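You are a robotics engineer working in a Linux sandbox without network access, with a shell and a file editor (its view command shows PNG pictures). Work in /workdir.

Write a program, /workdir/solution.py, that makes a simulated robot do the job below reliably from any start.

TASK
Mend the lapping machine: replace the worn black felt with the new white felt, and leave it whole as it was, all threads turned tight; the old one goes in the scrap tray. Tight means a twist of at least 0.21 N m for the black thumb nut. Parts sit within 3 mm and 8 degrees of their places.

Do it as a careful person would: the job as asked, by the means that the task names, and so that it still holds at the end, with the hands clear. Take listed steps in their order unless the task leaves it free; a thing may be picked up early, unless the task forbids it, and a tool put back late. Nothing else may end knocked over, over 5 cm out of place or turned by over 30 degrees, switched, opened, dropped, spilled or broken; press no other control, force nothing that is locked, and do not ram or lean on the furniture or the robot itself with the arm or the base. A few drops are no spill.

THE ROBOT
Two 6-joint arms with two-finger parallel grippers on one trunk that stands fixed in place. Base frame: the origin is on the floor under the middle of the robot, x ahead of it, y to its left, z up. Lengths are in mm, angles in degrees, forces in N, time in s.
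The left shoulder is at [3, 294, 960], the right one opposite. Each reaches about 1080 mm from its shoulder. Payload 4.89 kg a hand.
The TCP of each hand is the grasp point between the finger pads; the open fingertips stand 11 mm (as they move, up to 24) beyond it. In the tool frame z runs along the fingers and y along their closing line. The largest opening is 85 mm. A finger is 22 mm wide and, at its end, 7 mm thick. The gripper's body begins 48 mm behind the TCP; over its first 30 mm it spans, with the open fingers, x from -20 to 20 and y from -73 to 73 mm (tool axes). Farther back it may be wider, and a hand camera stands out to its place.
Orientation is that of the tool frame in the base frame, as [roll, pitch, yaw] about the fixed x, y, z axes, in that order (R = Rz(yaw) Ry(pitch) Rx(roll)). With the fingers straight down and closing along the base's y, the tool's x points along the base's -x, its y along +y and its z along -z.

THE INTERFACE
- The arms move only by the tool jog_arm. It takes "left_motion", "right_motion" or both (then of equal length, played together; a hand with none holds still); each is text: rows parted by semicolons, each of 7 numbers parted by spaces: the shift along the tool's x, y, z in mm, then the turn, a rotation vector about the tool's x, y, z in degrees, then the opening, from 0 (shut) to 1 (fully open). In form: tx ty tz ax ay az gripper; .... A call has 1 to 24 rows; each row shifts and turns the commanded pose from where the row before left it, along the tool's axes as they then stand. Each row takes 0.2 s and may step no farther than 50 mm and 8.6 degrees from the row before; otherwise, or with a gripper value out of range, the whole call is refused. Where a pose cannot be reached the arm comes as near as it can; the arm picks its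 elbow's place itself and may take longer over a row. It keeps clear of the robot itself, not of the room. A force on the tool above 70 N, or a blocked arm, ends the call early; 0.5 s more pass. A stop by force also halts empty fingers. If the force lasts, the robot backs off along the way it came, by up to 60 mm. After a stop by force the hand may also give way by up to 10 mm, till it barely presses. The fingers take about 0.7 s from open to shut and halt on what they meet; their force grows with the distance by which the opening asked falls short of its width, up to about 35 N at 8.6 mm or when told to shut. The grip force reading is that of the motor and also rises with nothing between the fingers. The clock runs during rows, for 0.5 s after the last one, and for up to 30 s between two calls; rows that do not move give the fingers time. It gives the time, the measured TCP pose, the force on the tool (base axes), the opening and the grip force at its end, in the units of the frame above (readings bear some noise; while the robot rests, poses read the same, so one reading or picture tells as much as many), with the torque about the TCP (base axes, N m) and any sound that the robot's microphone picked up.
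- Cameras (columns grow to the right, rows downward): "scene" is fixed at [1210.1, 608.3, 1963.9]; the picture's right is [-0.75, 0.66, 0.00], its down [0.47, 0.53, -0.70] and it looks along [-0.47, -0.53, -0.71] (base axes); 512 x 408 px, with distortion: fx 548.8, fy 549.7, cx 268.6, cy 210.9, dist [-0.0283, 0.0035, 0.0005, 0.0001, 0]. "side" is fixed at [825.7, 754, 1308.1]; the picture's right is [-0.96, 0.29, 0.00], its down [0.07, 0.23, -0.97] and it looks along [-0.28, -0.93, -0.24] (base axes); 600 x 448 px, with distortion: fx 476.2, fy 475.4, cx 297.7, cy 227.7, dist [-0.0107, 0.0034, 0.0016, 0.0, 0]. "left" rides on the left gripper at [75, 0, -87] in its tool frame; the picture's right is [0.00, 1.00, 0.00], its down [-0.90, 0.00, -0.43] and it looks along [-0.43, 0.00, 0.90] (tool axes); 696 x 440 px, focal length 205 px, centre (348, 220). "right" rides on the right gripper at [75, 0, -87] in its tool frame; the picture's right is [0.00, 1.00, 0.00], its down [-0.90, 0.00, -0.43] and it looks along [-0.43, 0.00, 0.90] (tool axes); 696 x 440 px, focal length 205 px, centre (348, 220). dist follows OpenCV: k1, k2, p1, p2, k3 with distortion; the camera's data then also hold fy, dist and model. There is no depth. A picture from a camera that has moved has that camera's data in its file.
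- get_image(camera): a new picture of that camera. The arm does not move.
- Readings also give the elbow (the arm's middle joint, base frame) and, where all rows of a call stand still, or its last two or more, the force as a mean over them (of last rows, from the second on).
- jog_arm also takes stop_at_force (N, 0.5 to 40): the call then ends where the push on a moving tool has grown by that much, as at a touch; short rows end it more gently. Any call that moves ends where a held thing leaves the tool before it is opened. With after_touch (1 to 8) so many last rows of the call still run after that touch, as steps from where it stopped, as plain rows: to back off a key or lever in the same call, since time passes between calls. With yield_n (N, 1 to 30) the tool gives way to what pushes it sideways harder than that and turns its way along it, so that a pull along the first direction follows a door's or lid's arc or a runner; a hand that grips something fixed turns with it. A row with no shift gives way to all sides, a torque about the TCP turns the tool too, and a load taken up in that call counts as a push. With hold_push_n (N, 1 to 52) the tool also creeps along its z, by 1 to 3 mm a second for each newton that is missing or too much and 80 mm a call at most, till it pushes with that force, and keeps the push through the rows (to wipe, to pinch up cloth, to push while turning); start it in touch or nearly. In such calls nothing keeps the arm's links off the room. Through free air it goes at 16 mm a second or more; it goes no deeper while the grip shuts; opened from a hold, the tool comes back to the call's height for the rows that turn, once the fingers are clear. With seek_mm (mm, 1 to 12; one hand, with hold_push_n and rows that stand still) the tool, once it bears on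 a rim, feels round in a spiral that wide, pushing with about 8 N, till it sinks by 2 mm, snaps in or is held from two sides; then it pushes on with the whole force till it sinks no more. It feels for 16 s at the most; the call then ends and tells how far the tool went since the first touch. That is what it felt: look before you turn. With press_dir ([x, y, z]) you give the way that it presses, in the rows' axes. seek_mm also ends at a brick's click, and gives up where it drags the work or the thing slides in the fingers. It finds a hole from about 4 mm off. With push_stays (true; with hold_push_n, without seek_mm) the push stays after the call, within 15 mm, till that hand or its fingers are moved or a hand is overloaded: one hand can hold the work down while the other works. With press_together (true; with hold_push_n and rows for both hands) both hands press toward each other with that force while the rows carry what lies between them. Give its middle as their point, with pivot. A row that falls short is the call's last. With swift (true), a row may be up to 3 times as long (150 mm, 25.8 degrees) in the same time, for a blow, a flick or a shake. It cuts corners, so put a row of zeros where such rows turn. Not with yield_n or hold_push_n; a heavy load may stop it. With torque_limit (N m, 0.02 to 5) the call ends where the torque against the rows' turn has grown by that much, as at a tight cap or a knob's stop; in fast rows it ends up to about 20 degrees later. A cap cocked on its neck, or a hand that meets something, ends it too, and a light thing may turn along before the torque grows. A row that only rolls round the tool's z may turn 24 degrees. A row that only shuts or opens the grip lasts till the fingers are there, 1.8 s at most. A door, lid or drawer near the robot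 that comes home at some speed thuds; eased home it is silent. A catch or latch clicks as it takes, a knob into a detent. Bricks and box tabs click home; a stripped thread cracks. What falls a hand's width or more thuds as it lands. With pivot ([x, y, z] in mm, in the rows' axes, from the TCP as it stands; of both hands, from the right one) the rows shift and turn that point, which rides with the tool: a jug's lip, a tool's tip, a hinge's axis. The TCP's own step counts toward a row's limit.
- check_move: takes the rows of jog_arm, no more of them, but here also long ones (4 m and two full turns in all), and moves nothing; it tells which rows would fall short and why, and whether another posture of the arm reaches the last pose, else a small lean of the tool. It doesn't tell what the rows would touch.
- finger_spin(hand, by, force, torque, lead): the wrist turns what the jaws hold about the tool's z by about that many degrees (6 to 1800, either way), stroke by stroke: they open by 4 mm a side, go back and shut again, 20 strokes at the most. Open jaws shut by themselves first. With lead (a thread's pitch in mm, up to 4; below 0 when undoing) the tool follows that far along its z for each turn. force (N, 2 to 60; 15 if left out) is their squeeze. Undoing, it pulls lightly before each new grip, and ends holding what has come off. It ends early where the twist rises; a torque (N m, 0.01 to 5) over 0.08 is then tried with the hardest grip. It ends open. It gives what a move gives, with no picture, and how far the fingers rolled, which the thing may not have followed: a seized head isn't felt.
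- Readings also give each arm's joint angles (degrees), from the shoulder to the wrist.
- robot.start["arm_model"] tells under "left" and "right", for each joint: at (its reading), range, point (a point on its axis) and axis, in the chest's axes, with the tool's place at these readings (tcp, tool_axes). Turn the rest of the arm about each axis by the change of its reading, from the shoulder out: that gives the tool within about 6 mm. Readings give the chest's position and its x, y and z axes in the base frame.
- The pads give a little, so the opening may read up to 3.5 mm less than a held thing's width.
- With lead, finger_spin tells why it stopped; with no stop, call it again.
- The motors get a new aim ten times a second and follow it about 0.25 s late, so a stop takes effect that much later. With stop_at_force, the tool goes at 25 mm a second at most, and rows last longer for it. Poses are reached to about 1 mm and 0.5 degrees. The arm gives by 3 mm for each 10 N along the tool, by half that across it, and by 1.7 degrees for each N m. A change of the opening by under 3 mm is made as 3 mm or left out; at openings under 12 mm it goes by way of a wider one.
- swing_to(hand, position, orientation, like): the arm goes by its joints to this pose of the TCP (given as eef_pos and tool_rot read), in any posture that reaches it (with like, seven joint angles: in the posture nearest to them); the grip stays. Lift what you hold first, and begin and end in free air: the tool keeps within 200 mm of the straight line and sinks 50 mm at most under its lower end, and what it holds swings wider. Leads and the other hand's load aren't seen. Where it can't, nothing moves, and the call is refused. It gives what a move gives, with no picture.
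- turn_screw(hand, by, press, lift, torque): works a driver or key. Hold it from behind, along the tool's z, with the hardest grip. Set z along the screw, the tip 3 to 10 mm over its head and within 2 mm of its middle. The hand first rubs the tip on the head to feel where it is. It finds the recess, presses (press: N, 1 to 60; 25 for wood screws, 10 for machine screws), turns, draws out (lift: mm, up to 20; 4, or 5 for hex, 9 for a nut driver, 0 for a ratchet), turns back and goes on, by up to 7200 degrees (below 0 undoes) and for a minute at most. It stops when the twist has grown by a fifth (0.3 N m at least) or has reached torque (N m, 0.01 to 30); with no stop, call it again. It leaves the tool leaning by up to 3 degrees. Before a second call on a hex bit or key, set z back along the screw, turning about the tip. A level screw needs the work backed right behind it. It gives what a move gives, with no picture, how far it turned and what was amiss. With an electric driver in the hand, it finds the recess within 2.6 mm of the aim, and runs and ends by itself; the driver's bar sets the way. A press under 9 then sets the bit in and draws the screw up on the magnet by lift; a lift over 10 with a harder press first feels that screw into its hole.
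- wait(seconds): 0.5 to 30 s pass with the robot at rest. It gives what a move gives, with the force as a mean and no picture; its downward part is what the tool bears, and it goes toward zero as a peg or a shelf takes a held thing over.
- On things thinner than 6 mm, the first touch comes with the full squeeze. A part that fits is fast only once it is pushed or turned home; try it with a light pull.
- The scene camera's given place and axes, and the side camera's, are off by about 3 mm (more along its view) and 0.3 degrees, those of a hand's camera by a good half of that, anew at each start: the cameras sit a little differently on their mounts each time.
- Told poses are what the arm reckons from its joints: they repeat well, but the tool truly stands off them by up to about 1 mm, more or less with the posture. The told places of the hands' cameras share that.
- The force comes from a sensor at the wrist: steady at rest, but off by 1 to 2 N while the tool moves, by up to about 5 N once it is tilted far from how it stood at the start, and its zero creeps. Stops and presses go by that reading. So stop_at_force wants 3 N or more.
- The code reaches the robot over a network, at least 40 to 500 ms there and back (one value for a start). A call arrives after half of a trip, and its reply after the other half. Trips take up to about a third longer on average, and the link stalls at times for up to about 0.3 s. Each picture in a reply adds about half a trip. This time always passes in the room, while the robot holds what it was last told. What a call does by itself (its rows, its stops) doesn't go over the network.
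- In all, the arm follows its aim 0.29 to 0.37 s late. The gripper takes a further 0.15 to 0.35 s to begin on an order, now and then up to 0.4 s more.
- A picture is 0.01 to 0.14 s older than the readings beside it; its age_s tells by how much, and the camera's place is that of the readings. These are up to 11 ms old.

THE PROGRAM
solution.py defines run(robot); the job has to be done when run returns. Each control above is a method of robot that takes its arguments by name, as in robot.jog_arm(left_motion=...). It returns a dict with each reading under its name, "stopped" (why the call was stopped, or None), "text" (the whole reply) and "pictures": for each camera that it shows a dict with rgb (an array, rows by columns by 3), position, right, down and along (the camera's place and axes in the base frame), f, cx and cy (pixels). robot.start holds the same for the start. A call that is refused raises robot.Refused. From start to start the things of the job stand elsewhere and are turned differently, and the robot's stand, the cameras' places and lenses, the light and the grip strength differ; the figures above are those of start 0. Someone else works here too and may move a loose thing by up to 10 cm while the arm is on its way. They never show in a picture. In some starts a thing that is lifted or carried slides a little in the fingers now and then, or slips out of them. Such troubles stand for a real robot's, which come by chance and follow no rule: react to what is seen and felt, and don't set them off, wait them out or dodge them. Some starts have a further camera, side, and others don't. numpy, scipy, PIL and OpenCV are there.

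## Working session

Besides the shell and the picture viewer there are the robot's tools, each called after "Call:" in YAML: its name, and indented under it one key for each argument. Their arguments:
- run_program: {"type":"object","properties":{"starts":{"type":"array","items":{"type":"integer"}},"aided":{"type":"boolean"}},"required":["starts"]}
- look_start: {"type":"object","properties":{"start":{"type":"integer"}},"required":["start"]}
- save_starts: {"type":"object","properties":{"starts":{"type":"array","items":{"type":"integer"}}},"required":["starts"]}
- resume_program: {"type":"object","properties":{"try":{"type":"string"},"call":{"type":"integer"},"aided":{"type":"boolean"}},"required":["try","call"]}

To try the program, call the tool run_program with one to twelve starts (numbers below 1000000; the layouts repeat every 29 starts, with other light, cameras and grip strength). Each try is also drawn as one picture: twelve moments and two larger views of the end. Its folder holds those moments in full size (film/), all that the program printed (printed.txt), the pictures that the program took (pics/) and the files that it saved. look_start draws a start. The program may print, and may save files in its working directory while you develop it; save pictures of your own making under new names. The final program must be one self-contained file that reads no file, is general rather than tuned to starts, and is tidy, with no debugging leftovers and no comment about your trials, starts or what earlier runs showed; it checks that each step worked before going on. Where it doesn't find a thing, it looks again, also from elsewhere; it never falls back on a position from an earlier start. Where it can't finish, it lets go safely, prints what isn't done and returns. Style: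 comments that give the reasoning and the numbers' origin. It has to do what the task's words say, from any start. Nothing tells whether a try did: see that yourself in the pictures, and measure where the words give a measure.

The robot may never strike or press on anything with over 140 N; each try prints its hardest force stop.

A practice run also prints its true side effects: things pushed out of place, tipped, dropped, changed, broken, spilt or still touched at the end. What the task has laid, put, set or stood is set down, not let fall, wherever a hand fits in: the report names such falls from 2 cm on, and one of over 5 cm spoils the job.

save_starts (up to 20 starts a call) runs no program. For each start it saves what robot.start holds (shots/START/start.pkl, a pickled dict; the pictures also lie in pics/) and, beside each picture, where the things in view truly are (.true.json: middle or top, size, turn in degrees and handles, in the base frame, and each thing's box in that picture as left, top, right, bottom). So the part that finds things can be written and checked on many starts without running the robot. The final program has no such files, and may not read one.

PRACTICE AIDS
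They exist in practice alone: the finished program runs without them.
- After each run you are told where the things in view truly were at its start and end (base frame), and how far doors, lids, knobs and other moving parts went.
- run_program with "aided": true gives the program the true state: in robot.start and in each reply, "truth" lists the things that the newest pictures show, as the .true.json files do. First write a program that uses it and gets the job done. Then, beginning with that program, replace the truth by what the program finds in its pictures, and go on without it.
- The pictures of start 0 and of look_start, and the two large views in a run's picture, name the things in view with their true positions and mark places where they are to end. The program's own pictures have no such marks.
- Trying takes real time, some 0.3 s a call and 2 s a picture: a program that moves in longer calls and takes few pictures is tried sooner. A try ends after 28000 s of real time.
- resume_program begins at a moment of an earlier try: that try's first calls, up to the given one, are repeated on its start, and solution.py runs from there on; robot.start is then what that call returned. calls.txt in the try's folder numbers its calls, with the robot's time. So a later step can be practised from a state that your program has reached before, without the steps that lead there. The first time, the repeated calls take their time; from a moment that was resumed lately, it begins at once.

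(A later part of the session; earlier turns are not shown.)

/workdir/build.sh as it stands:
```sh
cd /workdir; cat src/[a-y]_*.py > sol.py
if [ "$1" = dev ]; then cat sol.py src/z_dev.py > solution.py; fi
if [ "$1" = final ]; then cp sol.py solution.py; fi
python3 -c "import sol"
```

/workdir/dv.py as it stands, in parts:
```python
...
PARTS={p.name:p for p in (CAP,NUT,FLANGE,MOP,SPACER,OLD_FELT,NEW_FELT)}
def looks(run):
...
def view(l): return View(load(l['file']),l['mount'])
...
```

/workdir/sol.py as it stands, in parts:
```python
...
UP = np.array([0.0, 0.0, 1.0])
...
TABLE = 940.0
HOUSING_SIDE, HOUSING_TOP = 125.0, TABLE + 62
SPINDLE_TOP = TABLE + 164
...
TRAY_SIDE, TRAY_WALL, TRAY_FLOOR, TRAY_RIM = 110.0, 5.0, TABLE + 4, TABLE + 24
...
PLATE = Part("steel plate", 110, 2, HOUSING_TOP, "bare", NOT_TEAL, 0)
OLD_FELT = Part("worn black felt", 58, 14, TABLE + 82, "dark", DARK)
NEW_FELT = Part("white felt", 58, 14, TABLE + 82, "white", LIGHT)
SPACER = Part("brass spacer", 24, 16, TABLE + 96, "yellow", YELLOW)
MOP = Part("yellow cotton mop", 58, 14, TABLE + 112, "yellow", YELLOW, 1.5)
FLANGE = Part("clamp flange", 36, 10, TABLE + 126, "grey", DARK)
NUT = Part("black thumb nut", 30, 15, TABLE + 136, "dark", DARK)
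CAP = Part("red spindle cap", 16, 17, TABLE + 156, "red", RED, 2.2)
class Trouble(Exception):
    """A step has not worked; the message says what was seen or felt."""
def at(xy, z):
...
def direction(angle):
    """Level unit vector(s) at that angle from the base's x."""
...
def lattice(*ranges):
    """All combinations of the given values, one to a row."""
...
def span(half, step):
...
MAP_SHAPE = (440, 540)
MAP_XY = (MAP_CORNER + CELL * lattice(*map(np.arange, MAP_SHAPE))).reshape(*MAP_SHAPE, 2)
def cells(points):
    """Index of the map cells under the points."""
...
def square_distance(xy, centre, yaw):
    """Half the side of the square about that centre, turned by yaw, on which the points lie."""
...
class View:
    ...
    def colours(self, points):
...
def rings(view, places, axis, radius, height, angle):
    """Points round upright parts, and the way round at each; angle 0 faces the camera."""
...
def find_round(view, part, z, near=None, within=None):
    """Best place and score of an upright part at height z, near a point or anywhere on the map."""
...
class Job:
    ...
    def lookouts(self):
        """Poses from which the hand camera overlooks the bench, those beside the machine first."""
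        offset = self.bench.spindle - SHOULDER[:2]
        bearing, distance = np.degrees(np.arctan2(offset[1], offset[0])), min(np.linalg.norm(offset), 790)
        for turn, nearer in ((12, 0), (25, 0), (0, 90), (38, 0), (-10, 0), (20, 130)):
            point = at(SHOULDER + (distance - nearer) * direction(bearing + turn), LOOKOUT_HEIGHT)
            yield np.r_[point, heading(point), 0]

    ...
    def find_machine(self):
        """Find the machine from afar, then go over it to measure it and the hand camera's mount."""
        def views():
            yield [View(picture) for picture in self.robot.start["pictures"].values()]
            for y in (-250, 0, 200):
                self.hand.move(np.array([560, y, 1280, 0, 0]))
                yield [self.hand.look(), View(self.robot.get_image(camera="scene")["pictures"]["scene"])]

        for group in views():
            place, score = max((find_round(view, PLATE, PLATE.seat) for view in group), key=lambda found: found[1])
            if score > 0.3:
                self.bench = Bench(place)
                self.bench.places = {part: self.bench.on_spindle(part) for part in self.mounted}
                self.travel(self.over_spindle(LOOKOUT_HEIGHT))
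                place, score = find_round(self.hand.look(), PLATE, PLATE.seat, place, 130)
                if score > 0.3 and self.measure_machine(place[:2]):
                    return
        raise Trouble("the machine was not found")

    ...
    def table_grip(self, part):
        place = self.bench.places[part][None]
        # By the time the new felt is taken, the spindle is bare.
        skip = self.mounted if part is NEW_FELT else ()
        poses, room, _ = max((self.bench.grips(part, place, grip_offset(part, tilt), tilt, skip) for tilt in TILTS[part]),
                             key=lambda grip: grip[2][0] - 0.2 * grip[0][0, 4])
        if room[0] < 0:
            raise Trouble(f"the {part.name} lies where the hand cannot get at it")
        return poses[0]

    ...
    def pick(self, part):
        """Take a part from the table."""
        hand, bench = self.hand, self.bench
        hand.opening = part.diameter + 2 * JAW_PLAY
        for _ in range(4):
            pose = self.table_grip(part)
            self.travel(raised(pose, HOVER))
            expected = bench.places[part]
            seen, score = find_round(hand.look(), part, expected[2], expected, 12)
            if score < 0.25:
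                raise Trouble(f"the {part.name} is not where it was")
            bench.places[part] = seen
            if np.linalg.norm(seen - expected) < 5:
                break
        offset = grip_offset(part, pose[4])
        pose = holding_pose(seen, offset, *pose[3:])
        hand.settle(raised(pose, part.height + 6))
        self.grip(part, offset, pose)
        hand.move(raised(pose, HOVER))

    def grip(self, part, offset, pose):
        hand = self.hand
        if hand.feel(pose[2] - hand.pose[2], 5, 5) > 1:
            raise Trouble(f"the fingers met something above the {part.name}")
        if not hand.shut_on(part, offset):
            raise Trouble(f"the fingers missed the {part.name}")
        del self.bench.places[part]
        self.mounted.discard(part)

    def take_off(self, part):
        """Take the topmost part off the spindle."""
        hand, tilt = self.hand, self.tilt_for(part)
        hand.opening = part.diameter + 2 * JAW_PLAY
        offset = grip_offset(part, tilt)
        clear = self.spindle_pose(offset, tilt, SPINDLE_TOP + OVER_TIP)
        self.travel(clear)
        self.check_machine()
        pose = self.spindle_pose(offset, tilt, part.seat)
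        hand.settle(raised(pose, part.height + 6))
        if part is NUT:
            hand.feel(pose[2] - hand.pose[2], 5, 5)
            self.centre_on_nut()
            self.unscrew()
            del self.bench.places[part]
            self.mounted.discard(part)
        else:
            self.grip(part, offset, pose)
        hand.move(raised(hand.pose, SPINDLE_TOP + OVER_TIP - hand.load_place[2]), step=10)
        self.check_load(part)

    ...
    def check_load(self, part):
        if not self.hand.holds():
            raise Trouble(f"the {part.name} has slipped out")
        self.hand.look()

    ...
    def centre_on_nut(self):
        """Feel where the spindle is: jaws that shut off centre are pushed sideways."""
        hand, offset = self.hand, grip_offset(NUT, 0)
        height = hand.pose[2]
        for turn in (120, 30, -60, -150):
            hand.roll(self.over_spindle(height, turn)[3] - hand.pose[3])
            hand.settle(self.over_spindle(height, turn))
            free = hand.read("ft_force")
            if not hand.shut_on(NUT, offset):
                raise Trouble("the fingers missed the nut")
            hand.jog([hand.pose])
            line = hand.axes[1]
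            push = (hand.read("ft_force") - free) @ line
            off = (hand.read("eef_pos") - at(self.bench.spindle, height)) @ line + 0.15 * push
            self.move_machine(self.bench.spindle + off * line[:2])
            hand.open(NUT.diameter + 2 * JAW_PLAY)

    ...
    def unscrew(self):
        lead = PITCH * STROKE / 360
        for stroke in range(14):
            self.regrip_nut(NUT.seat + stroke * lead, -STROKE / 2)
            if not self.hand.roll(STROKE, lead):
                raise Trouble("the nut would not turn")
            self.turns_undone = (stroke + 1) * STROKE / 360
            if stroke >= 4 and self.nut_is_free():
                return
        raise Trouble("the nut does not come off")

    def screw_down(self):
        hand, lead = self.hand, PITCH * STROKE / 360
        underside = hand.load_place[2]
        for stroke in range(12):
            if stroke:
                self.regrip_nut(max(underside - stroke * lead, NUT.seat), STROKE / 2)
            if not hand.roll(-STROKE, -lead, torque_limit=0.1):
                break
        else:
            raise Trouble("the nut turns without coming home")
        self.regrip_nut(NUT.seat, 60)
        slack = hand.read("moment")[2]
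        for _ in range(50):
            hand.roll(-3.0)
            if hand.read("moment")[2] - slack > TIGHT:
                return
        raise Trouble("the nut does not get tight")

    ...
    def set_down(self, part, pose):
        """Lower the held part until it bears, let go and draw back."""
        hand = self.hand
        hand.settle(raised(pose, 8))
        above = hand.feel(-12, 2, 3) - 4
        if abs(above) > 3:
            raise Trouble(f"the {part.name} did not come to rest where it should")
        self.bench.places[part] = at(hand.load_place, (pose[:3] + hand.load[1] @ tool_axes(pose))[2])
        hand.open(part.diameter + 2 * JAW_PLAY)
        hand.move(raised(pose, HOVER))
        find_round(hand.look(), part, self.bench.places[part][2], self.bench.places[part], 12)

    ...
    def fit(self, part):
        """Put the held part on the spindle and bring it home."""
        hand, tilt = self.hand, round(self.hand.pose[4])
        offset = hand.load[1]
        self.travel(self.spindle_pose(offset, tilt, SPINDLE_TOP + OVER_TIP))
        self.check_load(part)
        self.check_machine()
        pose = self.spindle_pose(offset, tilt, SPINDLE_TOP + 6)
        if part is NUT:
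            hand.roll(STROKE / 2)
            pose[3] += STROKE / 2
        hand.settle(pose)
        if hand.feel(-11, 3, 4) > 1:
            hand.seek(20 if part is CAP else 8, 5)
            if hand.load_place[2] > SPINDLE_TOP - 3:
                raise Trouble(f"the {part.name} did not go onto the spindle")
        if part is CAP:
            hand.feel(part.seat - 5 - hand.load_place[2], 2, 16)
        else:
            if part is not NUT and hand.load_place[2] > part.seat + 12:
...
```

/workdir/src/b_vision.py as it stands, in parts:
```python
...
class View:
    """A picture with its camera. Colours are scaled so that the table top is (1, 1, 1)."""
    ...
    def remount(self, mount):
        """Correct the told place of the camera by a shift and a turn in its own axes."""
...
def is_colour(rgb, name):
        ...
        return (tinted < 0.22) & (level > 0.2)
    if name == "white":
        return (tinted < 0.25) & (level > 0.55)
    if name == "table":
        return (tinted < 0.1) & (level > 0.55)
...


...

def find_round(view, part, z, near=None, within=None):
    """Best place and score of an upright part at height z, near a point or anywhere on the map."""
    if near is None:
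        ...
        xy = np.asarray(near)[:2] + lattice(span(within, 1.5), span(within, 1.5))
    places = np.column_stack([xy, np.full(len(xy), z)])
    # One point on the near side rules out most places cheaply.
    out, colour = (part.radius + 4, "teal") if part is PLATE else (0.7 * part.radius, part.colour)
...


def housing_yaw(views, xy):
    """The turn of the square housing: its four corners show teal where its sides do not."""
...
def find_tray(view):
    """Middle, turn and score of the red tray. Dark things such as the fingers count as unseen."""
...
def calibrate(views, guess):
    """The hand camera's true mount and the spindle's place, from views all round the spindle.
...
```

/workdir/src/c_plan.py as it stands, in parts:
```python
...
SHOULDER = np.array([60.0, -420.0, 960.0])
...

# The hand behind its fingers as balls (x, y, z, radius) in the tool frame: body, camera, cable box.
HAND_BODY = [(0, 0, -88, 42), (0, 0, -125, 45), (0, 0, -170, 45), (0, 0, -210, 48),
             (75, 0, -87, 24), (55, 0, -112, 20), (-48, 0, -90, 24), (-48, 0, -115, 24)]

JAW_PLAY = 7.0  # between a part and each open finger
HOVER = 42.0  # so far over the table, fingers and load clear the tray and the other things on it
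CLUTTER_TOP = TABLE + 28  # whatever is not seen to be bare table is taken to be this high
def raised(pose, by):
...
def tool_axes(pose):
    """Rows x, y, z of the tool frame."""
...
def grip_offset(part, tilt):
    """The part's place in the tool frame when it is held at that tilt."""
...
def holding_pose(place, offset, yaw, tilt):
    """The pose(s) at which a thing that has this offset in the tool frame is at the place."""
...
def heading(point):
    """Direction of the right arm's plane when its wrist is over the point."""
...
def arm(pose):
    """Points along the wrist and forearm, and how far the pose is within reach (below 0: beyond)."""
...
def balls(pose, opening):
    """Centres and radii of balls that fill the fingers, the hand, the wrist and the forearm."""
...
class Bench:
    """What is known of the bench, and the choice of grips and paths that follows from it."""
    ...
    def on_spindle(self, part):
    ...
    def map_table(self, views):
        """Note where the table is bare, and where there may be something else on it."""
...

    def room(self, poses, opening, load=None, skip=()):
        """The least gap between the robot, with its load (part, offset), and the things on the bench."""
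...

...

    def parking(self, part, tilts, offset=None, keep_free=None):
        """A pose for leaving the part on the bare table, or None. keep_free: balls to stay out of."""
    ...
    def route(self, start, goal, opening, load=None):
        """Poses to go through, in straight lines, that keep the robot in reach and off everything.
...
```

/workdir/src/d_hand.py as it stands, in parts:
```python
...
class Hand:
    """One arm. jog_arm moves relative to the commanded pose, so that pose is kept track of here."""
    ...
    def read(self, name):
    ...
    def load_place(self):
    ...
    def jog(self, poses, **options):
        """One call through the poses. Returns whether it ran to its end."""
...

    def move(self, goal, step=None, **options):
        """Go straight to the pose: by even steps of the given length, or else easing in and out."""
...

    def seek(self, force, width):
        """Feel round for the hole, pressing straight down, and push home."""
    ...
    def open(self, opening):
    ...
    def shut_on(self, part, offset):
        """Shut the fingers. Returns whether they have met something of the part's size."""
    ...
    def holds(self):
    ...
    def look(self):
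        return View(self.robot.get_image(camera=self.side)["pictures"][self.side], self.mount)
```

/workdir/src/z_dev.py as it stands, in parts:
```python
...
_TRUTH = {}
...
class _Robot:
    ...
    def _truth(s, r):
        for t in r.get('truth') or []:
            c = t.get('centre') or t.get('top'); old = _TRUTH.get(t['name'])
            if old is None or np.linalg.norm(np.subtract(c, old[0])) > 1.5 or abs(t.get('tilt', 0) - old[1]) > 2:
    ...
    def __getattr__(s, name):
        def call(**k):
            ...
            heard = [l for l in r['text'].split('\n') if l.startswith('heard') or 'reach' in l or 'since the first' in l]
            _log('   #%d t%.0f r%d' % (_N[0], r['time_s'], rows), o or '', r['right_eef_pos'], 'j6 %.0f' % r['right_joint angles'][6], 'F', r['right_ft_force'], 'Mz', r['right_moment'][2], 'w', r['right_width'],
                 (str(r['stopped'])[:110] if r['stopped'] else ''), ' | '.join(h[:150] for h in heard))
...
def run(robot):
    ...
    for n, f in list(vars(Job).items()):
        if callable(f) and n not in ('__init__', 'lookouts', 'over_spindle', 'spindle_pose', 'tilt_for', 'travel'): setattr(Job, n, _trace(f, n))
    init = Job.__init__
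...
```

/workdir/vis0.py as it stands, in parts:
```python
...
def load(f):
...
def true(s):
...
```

View /workdir/v/m1.png

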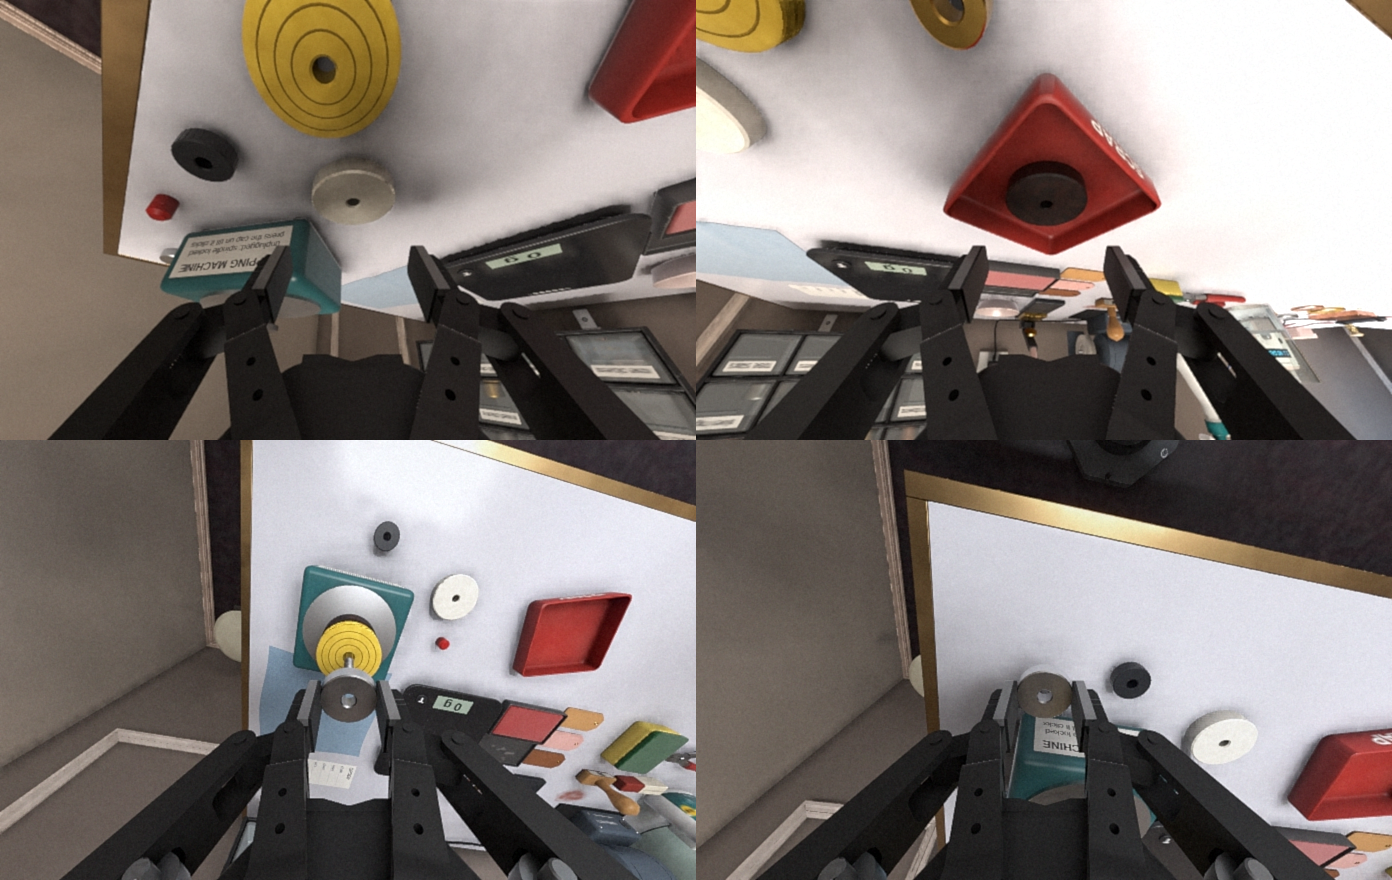

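```bash
cd /workdir && python3 - <<'E'
from dv import *
for run in ('013_start0','013_start8','013_start10','013_start16'):
    for l in looks(run):
        w=l['who'][-1] if l['who'][-1]!='look' else l['who'][-2]
        if not any(k in l['who'] for k in ('pick','set_down','survey')) or l['load']: continue
        v=view(l)
        for n,p in l['places'].items():
            part=PARTS[n]
            if p[2]>950 or (np.linalg.norm(p[:2]-l['pos'][:2])>20): continue
            c=v.colours(rings(v,p[None],UP,max(0.75*part.radius,8.5) if part is not CAP else 4,part.height,np.arange(0.,360,30))[0])[0]
            s,sc=find_round(v,part,p[2],p,12)
            print(run[4:],l['n'],n[:12].ljust(12),'tilt %.0f'%l['pose'][4],np.round(np.median(c,0),2).tolist(),'min %.2f'%c.mean(1).min(),'err',None if s is None else ((s-p)@np.array([direction(l['pose'][3]),direction(l['pose'][3]+90)]).T),'%.2f'%sc)
E
grep -h "calibrate\|move_machine" runs/013_*/log.txt | cut -c1-120
```

```text
start0 43 red spindle  tilt 0 [0.7099999785423279, 0.18000000715255737, 0.1599999964237213] min 0.32 err [-0.4  0.3] 0.61
start0 141 black thumb  tilt 0 [0.17000000178813934, 0.17000000178813934, 0.17000000178813934] min 0.13 err [ 1.2 -0.3] 0.66
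start0 163 clamp flange tilt 0 [0.550000011920929, 0.5299999713897705, 0.49000000953674316] min 0.42 err [ 0.8 -0.7] 0.52
start0 185 yellow cotto tilt 0 [0.7799999713897705, 0.6600000262260437, 0.23000000417232513] min 0.42 err [ 1.1 -0.1] 0.64
start0 207 brass spacer tilt 0 [0.38999998569488525, 0.30000001192092896, 0.11999999731779099] min 0.22 err [ 0.6 -0.4] 0.50
start0 229 worn black f tilt 30 [0.18000000715255737, 0.12999999523162842, 0.11999999731779099] min 0.09 err [0.1 0.1] 0.43
start0 231 white felt   tilt 30 [0.6299999952316284, 0.6100000143051147, 0.5299999713897705] min 0.50 err [-9.4  6.4] 0.14
start8 44 red spindle  tilt 0 [0.75, 0.17000000178813934, 0.15000000596046448] min 0.33 err [1.1 1.3] 0.60
start8 143 black thumb  tilt 0 [0.20999999344348907, 0.2199999988079071, 0.20999999344348907] min 0.19 err [0.3 1. ] 0.67
start10 44 red spindle  tilt 0 [0.7400000095367432, 0.1899999976158142, 0.18000000715255737] min 0.36 err [-0.7 -0.4] 0.62
start10 139 black thumb  tilt 0 [0.1899999976158142, 0.20000000298023224, 0.20000000298023224] min 0.17 err [0.8 0.1] 0.70
start10 160 clamp flange tilt 0 [0.4099999964237213, 0.3799999952316284, 0.3700000047683716] min 0.36 err [-0.4 -0.8] 0.54
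start10 182 yellow cotto tilt 0 [0.9599999785423279, 0.8100000023841858, 0.30000001192092896] min 0.55 err [0.2 0.1] 0.68
start10 204 brass spacer tilt 0 [0.49000000953674316, 0.38999998569488525, 0.2199999988079071] min 0.30 err [-1.2 -0. ] 0.54
start10 226 worn black f tilt 30 [0.1599999964237213, 0.12999999523162842, 0.11999999731779099] min 0.11 err [-1.  -0.4] 0.25
start10 228 white felt   tilt 40 [0.5899999737739563, 0.5600000023841858, 0.49000000953674316] min 0.46 err [-2.4  0.5] 0.26
start10 251 brass spacer tilt 0 [0.5, 0.38999998569488525, 0.2199999988079071] min 0.30 err [-1.1  0.1] 0.54
start10 276 yellow cotto tilt 0 [0.9700000286102295, 0.8199999928474426, 0.30000001192092896] min 0.57 err [0.3 0.3] 0.68
start10 301 clamp flange tilt 0 [0.4000000059604645, 0.3799999952316284, 0.36000001430511475] min 0.35 err [ 0.  -0.5] 0.56
start10 325 black thumb  tilt 0 [0.18000000715255737, 0.1899999976158142, 0.1899999976158142] min 0.17 err [ 0.7 -0.1] 0.70
start10 407 red spindle  tilt 0 [0.75, 0.1899999976158142, 0.18000000715255737] min 0.35 err [-0.8  0. ] 0.63
start16 44 red spindle  tilt 0 [0.6200000047683716, 0.15000000596046448, 0.14000000059604645] min 0.28 err [0.7 0.2] 0.61
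start16 143 black thumb  tilt 0 [0.20000000298023224, 0.20999999344348907, 0.20999999344348907] min 0.18 err [2.  0.3] 0.74
start16 165 clamp flange tilt 0 [0.4099999964237213, 0.4000000059604645, 0.3799999952316284] min 0.35 err [0.6 0.2] 0.56
start16 187 yellow cotto tilt 0 [0.9800000190734863, 0.8399999737739563, 0.36000001430511475] min 0.67 err [1.  0.3] 0.69
start16 209 brass spacer tilt 15 [0.47999998927116394, 0.36000001430511475, 0.1599999964237213] min 0.32 err [0.3 0.1] 0.55
start16 231 worn black f tilt 30 [0.20000000298023224, 0.1599999964237213, 0.15000000596046448] min 0.13 err [ 0.3 -0.3] 0.46
start16 233 white felt   tilt 30 [0.7799999713897705, 0.7599999904632568, 0.699999988079071] min 0.64 err [ 0.2 -0.2] 0.53
start16 258 brass spacer tilt 15 [0.49000000953674316, 0.36000001430511475, 0.1599999964237213] min 0.32 err [0.3 0.4] 0.55
start16 283 yellow cotto tilt 0 [0.9800000190734863, 0.8399999737739563, 0.3499999940395355] min 0.66 err [1.  0.3] 0.69
start16 308 clamp flange tilt 0 [0.4300000071525574, 0.41999998688697815, 0.4000000059604645] min 0.36 err [0.8 0.3] 0.54
> move_machine [ 814.6 -178.1]
  = calibrate [ 814.6 -178.1] -> ([-1.19  1.48 -4.66 -0.17 -0.12 -0.08] [ 814.68 -178.6 ] 0.50) (0.2s)
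> move_machine [ 814.68 -178.6 ]
> move_machine [ 814.24 -178.95]
> move_machine [ 814.02 -178.67]
> move_machine [ 814.29 -178.46]
> move_machine [ 814.67 -178.95]
> move_machine [ 796.8 -137.1]
  = calibrate [ 796.8 -137.1] -> ([-0.71  1.72 -5.03 -0.17 -0.04 -0.03] [ 797.02 -137.48] 0.24) (0.2s)
> move_machine [ 797.02 -137.48]
> move_machine [ 797.51 -137.05]
> move_machine [ 797.71 -137.27]
> move_machine [ 797.59 -137.38]
> move_machine [ 797.36 -137.12]
> move_machine [722.7   5.4]
  = calibrate [722.7   5.4] -> ([ 0.78  0.84 -3.2  -0.21 -0.07 -0.01] [721.68   6.08] 0.29) (0.2s)
> move_machine [721.68   6.08]
> move_machine [720.88   5.02]
> move_machine [721.19   4.78]
> move_machine [721.73   5.5 ]
> move_machine [721.26   5.86]
> move_machine [ 739.4 -129.3]
  = calibrate [ 739.4 -129.3] -> ([ 0.09  0.58 -3.32 -0.21  0.01  0.01] [ 738.44 -129.46] 0.24) (0.2s)
> move_machine [ 738.44 -129.46]
> move_machine [ 738.19 -129.68]
> move_machine [ 739.16 -130.73]
> move_machine [ 738.79 -131.06]
> move_machine [ 738.32 -130.55]
```

```bash
cd /workdir && python3 - <<'E'
s=open('src/b_vision.py').read()
s=s.replace('''    if name == "white":
        return (tinted < 0.25) & (level > 0.55)
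''','''    if name == "white":  # the hand's own shadow takes up to half the light
        return (tinted < 0.25) & (level > 0.36)
''')
s=s.replace('''def find_round(view, part, z, near=None, within=None):
    """Best place and score of an upright part at height z, near a point or anywhere on the map."""''','''def find_round(view, part, z, near=None, within=None, where=None):
    """Best place and score of an upright part at height z, near a point or anywhere on the map.

    With where, a map, only those of its cells count that are true.
    """''')
s=s.replace('''    places = np.column_stack([xy, np.full(len(xy), z)])
    # One point''','''    if where is not None:
        xy = xy[where[cells(xy)]]
    places = np.column_stack([xy, np.full(len(xy), z)])
    # One point''')
open('src/b_vision.py','w').write(s)

s=open('src/c_plan.py').read()
a=s.index('    def room(self'); b=s.index('    def parking(self')
s=s[:a]+'''    def gaps(self, points, widths=0.0, skip=()):
        """How far level discs of those radii about the points are from the things on the bench."""
        solids = list(self.solids(points[..., :2]))
        if self.to_clutter is not None:
            solids.append(("clutter", self.to_clutter[cells(points)], CLUTTER_TOP))
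        return np.min([np.hypot(np.maximum(beside - widths, 0), np.maximum(points[..., 2] - top, 0))
                       for thing, beside, top in solids if thing not in skip], 0)

    def room(self, poses, opening, load=None, skip=()):
        """The least gap between the robot, with its load (part, offset), and the things on the bench."""
        centres, radii = balls(poses, opening)
        room = (self.gaps(centres, skip=skip) - radii).min(-1)
        if load:
            part, offset = load
            room = np.minimum(room, self.gaps(poses[..., :3] + offset @ tool_axes(poses), part.radius, skip))
        return room

    def grips(self, part, places, offset, tilt, skip=()):
        """The best pose for taking or leaving the part at each of the places, with its room and merit."""
        turn = span(150.0 if tilt < 20 else 100.0, 10.0 if len(places) > 1 else 3.0)
        poses = holding_pose(places[:, None], offset, heading(places)[:, None] + turn, tilt)
        above, skip = raised(poses, HOVER), (part, *skip)
        slack = np.minimum(arm(poses)[1], arm(above)[1])
        room = np.full(slack.shape, -np.inf)
        room[slack > 0] = np.min([self.room(raised(poses[slack > 0], lift), part.diameter + 2 * JAW_PLAY, skip=skip)
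                                  for lift in (0, HOVER / 2)], 0)
        # From above, the camera has to see the part's near side past the machine.
        eye = above[..., :3] + CAMERA @ tool_axes(above)
        share = np.linspace(0.3, 0.7, 5)[:, None, None, None]
        hidden = (self.gaps(eye + share * (places[:, None] - eye), 0.6 * part.radius, skip) < 1).any(0)
        merit = np.minimum(room, 14) + 0.3 * np.minimum(slack, 15) - 0.02 * abs(turn) - 10 * hidden
        best = np.arange(len(places)), merit.argmax(1)
        return poses[best], room[best], merit[best]

'''+s[b:]
s=s.replace('''# The hand behind its fingers as balls''','''CAMERA = np.array([75.0, 0.0, -87.0])
# The hand behind its fingers as balls''').replace("(75, 0, -87, 24)","(*CAMERA, 24)")
open('src/c_plan.py','w').write(s)

s=open('src/d_hand.py').read()
a=s.index('    def move(self'); b=s.index('    def seek(self')
s=s[:a]+'''    def line(self, goal, share, **options):
        poses = self.pose + np.outer(share, goal - self.pose)
        return all(self.jog(poses[first:first + 24], **options) for first in range(0, len(poses), 24))

    def move(self, goal):
        """Go straight to the pose through free air, easing in and out."""
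        shift, turn = np.linalg.norm((goal - self.pose)[:3]), np.hypot(*(goal - self.pose)[3:])
        # The middle rows are 1.57 times the mean; a row may be 50 mm and 8.6 degrees.
        count = int(max(shift / 28, turn / 5.2, np.sqrt(shift) / 2.5)) + 1
        if not self.line(goal, (1 - np.cos(np.linspace(0, np.pi, count + 1)[1:])) / 2):
            raise Trouble(f"the arm did not get through ({self.reply['stopped'] or 'out of reach'})")
        # What is left over is about half drift of the reckoning and half friction in the joints.
        self.pose[:3] += 0.5 * (self.read("eef_pos") - self.pose[:3])

    def roll(self, by, rise=0.0, **options):
        """Turn the upright hand about its axis; such rows may be 24 degrees each."""
        return self.line(self.pose + [0, 0, rise, by, 0], np.linspace(0, 1, int(abs(by) / 23) + 2)[1:], **options)

    def feel(self, goal, step, force, expected=0.0):
        """Go up or down to the pose till a touch. Returns how far from it the hand has stopped.

        The force is noisy on the move, so a touch sooner than expected has to come twice.
        """
        short = np.inf
        for _ in range(5):
            count = int(np.linalg.norm((goal - self.pose)[:3]) / step) + 1
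            if self.line(goal, np.linspace(0, 1, count + 1)[1:], stop_at_force=force):
                return 0.0
            # After a touch the commanded pose stays on the line of the rows.
            self.pose, self.axes = raised(goal, self.pose[2] - goal[2]), tool_axes(goal)
            before, short = short, abs(self.pose[2] - goal[2])
            if short <= expected or before - short < 1:
                break
        return short

'''+s[b:]
open('src/d_hand.py','w').write(s)
E
cat > src/e_job.py <<'E'


# --------------------------------------------------------------------------------- the job

STACK = (CAP, NUT, FLANGE, MOP, SPACER)  # from the top down
# The tilts at which each part may be held. The felt sits so deep on the spindle that an upright
# palm would meet the tip; the thin flange, the nut and the cap want upright fingers.
TILTS = {CAP: (0,), NUT: (0,), FLANGE: (0,), MOP: (0, 15, 30), SPACER: (0, 15, 30),
         OLD_FELT: (30, 35, 40), NEW_FELT: (30, 35, 40)}
OVER_TIP = SPINDLE_TOP + 18  # a carried part's underside; it may hang lower if it has slid
LOOKOUT_HEIGHT = SPINDLE_TOP + 50
SURE = 0.3  # true finds score 0.4 to 0.7, chance likenesses stay below this

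PITCH = 1.25  # of the M8 thread
THREAD_START = NUT.seat + 6 * PITCH  # the nut's underside when it lies loose on the thread
STROKE = 320.0  # what the wrist can turn in one go
LEAD = PITCH * STROKE / 360
TIGHT = 0.31  # half as much again as the 0.21 asked for, which covers the sensor's error


def best_of(finds):
    return max(finds, key=lambda find: find[-1])


class Job:
    def __init__(self, robot):
        self.robot = robot
        self.hand = Hand(robot, "right")
        self.bench = None
        self.mounted = {*STACK, OLD_FELT}  # the parts on the spindle
        self.spots = {}  # the hand's poses for parking the parts of the stack
        self.machine_views = []

    # ---- getting about

    def travel(self, goal):
        hand = self.hand
        for pose in self.bench.route(hand.pose, goal, hand.gap, hand.load):
            hand.move(pose)
            if hand.load and not hand.holds():
                raise Trouble(f"the {hand.load[0].name} has slipped out")

    def lookouts(self):
        """Poses from which the hand camera overlooks the bench, those beside the machine first."""
        offset = self.bench.spindle - SHOULDER[:2]
        bearing, distance = np.degrees(np.arctan2(offset[1], offset[0])), min(np.linalg.norm(offset), 790)
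        for aside, nearer, turn in ((12, 0, 0), (25, 0, 0), (0, 0, -120), (0, 0, 120), (-4, 80, 0), (38, 0, 0), (20, 130, 0)):
            point = at(SHOULDER + (distance - nearer) * direction(bearing + aside), LOOKOUT_HEIGHT)
            yield np.r_[point, heading(point) + turn, 0]

    def spindle_pose(self, offset, tilt, underside, turn=0.0):
        """The pose that puts a thing with this offset in the tool frame on the spindle's axis."""
        place = at(self.bench.spindle, underside)
        return holding_pose(place, offset, heading(place) + turn, tilt)

    def back_off(self):
        """Rise straight up, out from between the things or off the spindle."""
        hand = self.hand
        if hand.load and not hand.holds():
            hand.open(hand.gap + 2 * JAW_PLAY)
        beside = np.linalg.norm(hand.pose[:2] - self.bench.spindle)
        height = OVER_TIP + 26 if beside < 25 else TABLE + HOVER + 26
        if hand.pose[2] < height:
            hand.feel(raised(hand.pose, height - hand.pose[2]), 5, 12)

    # ---- finding things

    def find_machine(self):
        """Find the machine from afar, then go over it to measure it and the hand camera's mount."""
        def views():
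            yield [View(picture) for picture in self.robot.start["pictures"].values()]
            for y in (-250, 0, 200):
                self.hand.move(np.array([560, y, 1280, 0, 0]))
                yield [self.hand.look(), View(self.robot.get_image(camera="scene")["pictures"]["scene"])]

        for group in views():
            place, score = best_of(find_round(view, PLATE, PLATE.seat) for view in group)
            if score > SURE:
                self.bench = Bench(place)
                self.move_machine(place[:2])
                self.travel(self.spindle_pose(np.zeros(3), 0, LOOKOUT_HEIGHT))
                place, score = find_round(self.hand.look(), PLATE, PLATE.seat, place, 130)
                if score > SURE and self.measure_machine(place[:2]):
                    return
        raise Trouble("the machine was not found")

    def measure_machine(self, guess):
        hand, views = self.hand, []
        self.move_machine(guess)
        hand.move(self.spindle_pose(np.zeros(3), 0, CAP.seat + CAP.height + 27))
        for turn in (120, -240, 120):
            hand.roll(turn)
            hand.jog([hand.pose])  # a picture is a little older than its readings
            views.append(hand.look())
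        mount, spindle, misfit = calibrate(views, guess)
        if misfit > 1.5:
            return False
        hand.mount, self.machine_views = mount, views
        for view in views:
            view.remount(mount)
        self.move_machine(spindle)
        self.bench.housing_yaw = housing_yaw(views, spindle)
        return True

    def move_machine(self, spindle):
        self.bench.spindle = np.array(spindle)
        self.bench.places.update({part: self.bench.on_spindle(part) for part in self.mounted})

    def check_machine(self, view):
        """Notice it if the machine has been shifted."""
        seen, score = find_round(view, PLATE, PLATE.seat, self.bench.spindle, 130)
        if score > 0.4 and np.linalg.norm(seen[:2] - self.bench.spindle) > 4:
            self.move_machine(seen[:2])
            self.bench.housing_yaw = housing_yaw([view], seen[:2])
            return False
        return True

    def search(self, view, part):
        """Best place and score of a loose part on the table, in the tray or on the machine."""
        bench = self.bench
        free = np.linalg.norm(MAP_XY - view.eye[:2], axis=-1) < 380  # farther off, too much looks alike
        for other, place in bench.places.items():
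            if other is not part and other not in self.mounted:
                free &= np.linalg.norm(MAP_XY - place[:2], axis=-1) > other.radius + 0.5 * part.radius
        on_housing = square_distance(MAP_XY, bench.spindle, bench.housing_yaw) < HOUSING_SIDE / 2
        off_spindle = np.linalg.norm(MAP_XY - bench.spindle, axis=-1) > part.radius + 8
        in_tray = np.zeros(MAP_SHAPE, bool)
        if bench.tray is not None:
            in_tray = square_distance(MAP_XY, bench.tray, bench.tray_yaw) < TRAY_SIDE / 2
        levels = ((TABLE, ~on_housing & ~in_tray), (TRAY_FLOOR, in_tray), (PLATE.seat + PLATE.height, on_housing & off_spindle))
        return best_of(find_round(view, part, z, where=free & where) for z, where in levels)

    def survey(self, lost=None):
        """Look the bench over: find the tray and the loose parts, and map the bare table."""
        bench, views = self.bench, []
        loose = [part for part in bench.places if part not in self.mounted and part is not lost]
        finds, tray = {part: (None, 0.0) for part in loose + [lost] * bool(lost)}, (None, 0.0, 0.0)
        for pose in self.lookouts():
            self.travel(pose)
            view = self.hand.look()
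            views.append(view)
            self.check_machine(view)
            tray = best_of([tray, find_tray(view)])
            if tray[-1] > 0.6:
                bench.tray, bench.tray_yaw = tray[:2]
            for part in finds:
                # A part that is seen where it was needs no search.
                find = find_round(view, part, bench.places[part][2], bench.places[part], 6) if part in loose else (None, 0)
                finds[part] = best_of([finds[part], find if find[-1] > SURE else self.search(view, part)])
            if len(views) >= 2 and tray[-1] > 0.6 and all(score > 0.4 for _, score in finds.values()):
                break
        bench.places.update({part: place for part, (place, score) in finds.items() if score > SURE})
        if bench.tray is None:
            raise Trouble("the scrap tray was not found")
        if lost and finds[lost][-1] <= SURE:
            raise Trouble(f"the {lost.name} was not found")
        bench.map_table(views + self.machine_views)
        self.spots = {}

    def plan_parking(self, first):
        """Choose places for a part and all that follow it off the spindle, none in another's way."""
        bench, hand = self.bench, self.hand
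        known, keep_free = dict(bench.places), []
        if NEW_FELT not in self.mounted and first is not NEW_FELT:
            grip = self.table_grip(NEW_FELT, skip=self.mounted)
            keep_free += zip(*balls(grip, NEW_FELT.diameter + 2 * JAW_PLAY)) if grip is not None else []
        following = [part for part in STACK if part in self.mounted and OLD_FELT in self.mounted]
        # An upright hand reaches less far, so the parts that need it choose first.
        for part in sorted({first, *following}, key=lambda part: (len(TILTS[part]), -part.diameter)):
            held = hand.load and hand.load[0] is part
            tilts, offset = ((hand.pose[4],), hand.load[1]) if held else (TILTS[part], None)
            pose = bench.parking(part, tilts, offset, keep_free)
            if pose is not None:
                self.spots[part] = pose
                bench.places[part] = pose[:3] + (offset if held else grip_offset(part, pose[4])) @ tool_axes(pose)
                keep_free += zip(*balls(pose, part.diameter + 2 * JAW_PLAY))
        bench.places = known
        if first not in self.spots:
            raise Trouble(f"there is no room on the table for the {first.name}")

    def table_grip(self, part, tilts=None, skip=()):
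        """The best pose for taking a loose part, or None."""
        place = self.bench.places[part][None]
        grips = [(*self.bench.grips(part, place, grip_offset(part, tilt), tilt, skip), tilt) for tilt in tilts or TILTS[part]]
        poses, room, _, _ = max(grips, key=lambda grip: grip[2][0] - 0.2 * abs(grip[3]))
        return poses[0] if room[0] > 0 else None

    # ---- taking parts

    def pick(self, part):
        """Take a loose part."""
        hand, bench = self.hand, self.bench
        hand.opening = part.diameter + 2 * JAW_PLAY
        for _ in range(4):
            pose = self.table_grip(part)
            if pose is None:
                raise Trouble(f"the {part.name} lies where the hand cannot get at it")
            self.travel(raised(pose, HOVER))
            expected = bench.places[part]
            seen, score = find_round(hand.look(), part, expected[2], expected, 12)
            if score < 0.25:
                raise Trouble(f"the {part.name} is not where it was")
            bench.places[part] = seen
            if np.linalg.norm(seen - expected) < 5:
                break
        offset = grip_offset(part, pose[4])
        pose = holding_pose(seen, offset, *pose[3:])
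        self.reach_down(part, pose)
        self.grip(part, offset)
        hand.move(raised(pose, HOVER))

    def reach_down(self, part, pose):
        if self.hand.feel(pose, 5, 5) > 1:
            raise Trouble(f"the fingers met something above the {part.name}")

    def grip(self, part, offset):
        if not self.hand.shut_on(part, offset):
            raise Trouble(f"the fingers missed the {part.name}")
        del self.bench.places[part]
        self.mounted.discard(part)

    def go_over_spindle(self, offset, tilt):
        for _ in range(3):
            self.travel(self.spindle_pose(offset, tilt, OVER_TIP))
            if self.check_machine(self.hand.look()):
                return
        raise Trouble("the machine does not stay in its place")

    def take_off(self, part):
        """Take the topmost part off the spindle."""
        hand = self.hand
        if part in STACK and part not in self.spots:
            self.plan_parking(part)
        tilt = self.spots[part][4] if part in STACK else TILTS[part][0]
        hand.opening, offset = part.diameter + 2 * JAW_PLAY, grip_offset(part, tilt)
        self.go_over_spindle(offset, tilt)
        self.reach_down(part, self.spindle_pose(offset, tilt, part.seat))
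        if part is NUT:
            self.centre_on_nut()
            self.unscrew()
            del self.bench.places[part]
            self.mounted.discard(part)
        else:
            self.grip(part, offset)
        if hand.feel(raised(hand.pose, OVER_TIP - hand.load_place[2]), 5, 14) > 1 or not hand.holds():
            raise Trouble(f"the {part.name} did not come off")
        if part is NUT:
            hand.roll(-STROKE / 2)

    # ---- the nut

    def grip_nut(self, underside, turn):
        """Take a new grip on the nut, with the wrist turned by so much from the middle of its range."""
        hand, offset = self.hand, grip_offset(NUT, 0)
        if hand.load:
            hand.open(NUT.diameter + 2 * JAW_PLAY)
        pose = self.spindle_pose(offset, 0, underside, turn)
        hand.roll(pose[3] - hand.pose[3])
        hand.move(pose)
        free = hand.read("ft_force")
        if not hand.shut_on(NUT, offset):
            raise Trouble("the fingers missed the nut")
        return hand.read("ft_force") - free

    def centre_on_nut(self):
        """Feel where the spindle is: jaws that shut off centre are pushed sideways."""
        for turn in (30, -60, -150):
            push = self.grip_nut(NUT.seat, turn)
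            line = self.hand.axes[1, :2]
            off = (self.hand.read("eef_pos")[:2] - self.bench.spindle) @ line + 0.15 * push[:2] @ line
            self.move_machine(self.bench.spindle + 0.7 * off * line)

    def nut_is_free(self):
        """Try the nut with a light pull: 2 mm against the thread come to about 5 N."""
        hand, pose = self.hand, self.hand.pose
        before = hand.read("ft_force")[2]
        hand.jog([raised(pose, 2), raised(pose, 2)])
        free = before - hand.read("ft_force")[2] < 2.5 and hand.read("eef_pos")[2] > pose[2] + 0.8
        hand.jog([pose])
        return free

    def unscrew(self):
        for stroke in range(14):
            self.grip_nut(min(NUT.seat + stroke * LEAD, THREAD_START), -STROKE / 2)
            if not self.hand.roll(STROKE, LEAD):
                raise Trouble("the nut would not turn")
            if NUT.seat + (stroke + 2) * LEAD > THREAD_START and self.nut_is_free():
                return
        raise Trouble("the nut does not come off")

    def screw_down(self):
        hand = self.hand
        for stroke in range(12):
            # The first stroke presses a little, so that the thread catches.
            self.grip_nut(max(THREAD_START - stroke * LEAD, NUT.seat), STROKE / 2)
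            if not hand.roll(-STROKE, -LEAD - (1.0 if stroke == 0 else 0.0), torque_limit=0.1):
                break
        else:
            raise Trouble("the nut turns without coming home")
        self.grip_nut(NUT.seat, 60)
        slack = hand.read("moment")[2]
        for _ in range(50):
            hand.roll(-3.0)
            if hand.read("moment")[2] - slack > TIGHT:
                return
        raise Trouble("the nut does not get tight")

    # ---- leaving parts

    def set_down(self, part, pose):
        """Lower the held part until it bears, let go, draw back and look whether it lies there."""
        hand, bench = self.hand, self.bench
        hand.move(raised(pose, 20))
        # A part that has slid in the fingers touches some millimetres sooner.
        above = hand.feel(raised(pose, -4), 2, 4, expected=5.5) - 4
        if not hand.holds():
            raise Trouble(f"the {part.name} has slipped out")
        if not -3 < above < 11:
            raise Trouble(f"the {part.name} did not come to rest where it should")
        place = bench.places[part] = pose[:3] + hand.load[1] @ tool_axes(pose)
        hand.open(part.diameter + 2 * JAW_PLAY)
        hand.move(raised(pose, HOVER))
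        seen, score = find_round(hand.look(), part, place[2], place, 12)
        if score < 0.2:
            raise Trouble(f"the {part.name} is not where it was laid")
        bench.places[part] = seen

    def park(self, part):
        if part not in self.spots:
            self.plan_parking(part)
        pose = self.spots.pop(part)
        self.travel(raised(pose, HOVER))
        self.set_down(part, pose)

    def scrap(self, part):
        hand, bench = self.hand, self.bench
        for _ in range(4):
            places = at(bench.tray, TRAY_FLOOR) + lattice(span(12, 4), span(12, 4), [0])
            poses, room, merit = bench.grips(part, places, hand.load[1], hand.pose[4])
            pose = poses[(merit - 0.3 * square_distance(places[:, :2], bench.tray, bench.tray_yaw)).argmax()]
            if room.max() < 0:
                raise Trouble("the scrap tray stands where the hand cannot get into it")
            self.travel(raised(pose, HOVER))
            find_tray(hand.look())
            break
        self.set_down(part, pose)

    def fit(self, part):
        """Put the held part on the spindle and bring it home."""
        hand = self.hand
        offset, tilt = hand.load[1], hand.pose[4]
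        self.go_over_spindle(offset, tilt)
        heard = ""

        def down_to(underside, step, force, expected=0.0):
            return hand.feel(self.spindle_pose(offset, tilt, underside), step, force, expected)

        if down_to(SPINDLE_TOP - 4, 3, 4) > 0:  # it has come down on the tip
            hand.seek(20 if part is CAP else 8, 5)
            heard += hand.reply["text"]
        seat = THREAD_START if part is NUT else part.seat
        if part is CAP:
            if "snap" not in heard:
                down_to(seat - 5, 2, 16, np.inf)
                heard += hand.reply["text"]
            home = "snap" in heard
        else:
            if hand.load_place[2] > seat + 16:
                down_to(seat + 12, 5, 7)
            down_to(seat - 4, 2, 5, 5.5)
            home = -2.5 < hand.load_place[2] - seat < 10
        if not hand.holds():
            raise Trouble(f"the {part.name} has slipped out")
        if not home:
            # Perhaps it sits askew in the fingers: laid down, it can be gripped afresh.
            self.back_off()
            self.park(part)
            raise Trouble(f"the {part.name} did not go onto the spindle")
        if part is NUT:
            self.screw_down()
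        self.mounted.add(part)
        self.bench.places[part] = self.bench.on_spindle(part)
        hand.open(part.diameter + 2 * JAW_PLAY)
        hand.move(raised(hand.pose, OVER_TIP - seat))
        hand.look()

    # ---- the whole

    def bring(self, part, put):
        """Take the part from wherever it is and put it; after a mishap, look round and try again."""
        for attempt in range(5):
            try:
                if attempt:
                    self.back_off()
                    self.survey(None if self.hand.load or part in self.mounted else part)
                if not self.hand.load:
                    self.take_off(part) if part in self.mounted else self.pick(part)
                return put(part)
            except Trouble as trouble:
                print(f"{trouble}; looking again")
                last = trouble
        raise last

    def work(self):
        Hand(self.robot, "left").move(np.array([400, 480, 1280, 0, 0]))
        self.find_machine()
        self.survey(NEW_FELT)
        for part in STACK:
            self.bring(part, self.park)
        self.bring(OLD_FELT, self.scrap)
        for part in (NEW_FELT, *STACK[::-1]):
            self.bring(part, self.fit)


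def run(robot):
    Job(robot).work()
E
sed -i "s/'lookouts', 'over_spindle', 'spindle_pose', 'tilt_for', 'travel')/'lookouts', 'spindle_pose', 'travel', 'reach_down', 'grip_nut')/" src/z_dev.py
python3 - <<'E'
s=open('/workdir/src/z_dev.py').read()
s=s.replace("            c = t.get('centre') or t.get('top'); old = _TRUTH.get(t['name'])","            if 'centre' not in t: continue\n            c = t['centre']; old = _TRUTH.get(t['name'])")
open('/workdir/src/z_dev.py','w').write(s)
E
sh build.sh dev
```

```text
(no output)
```

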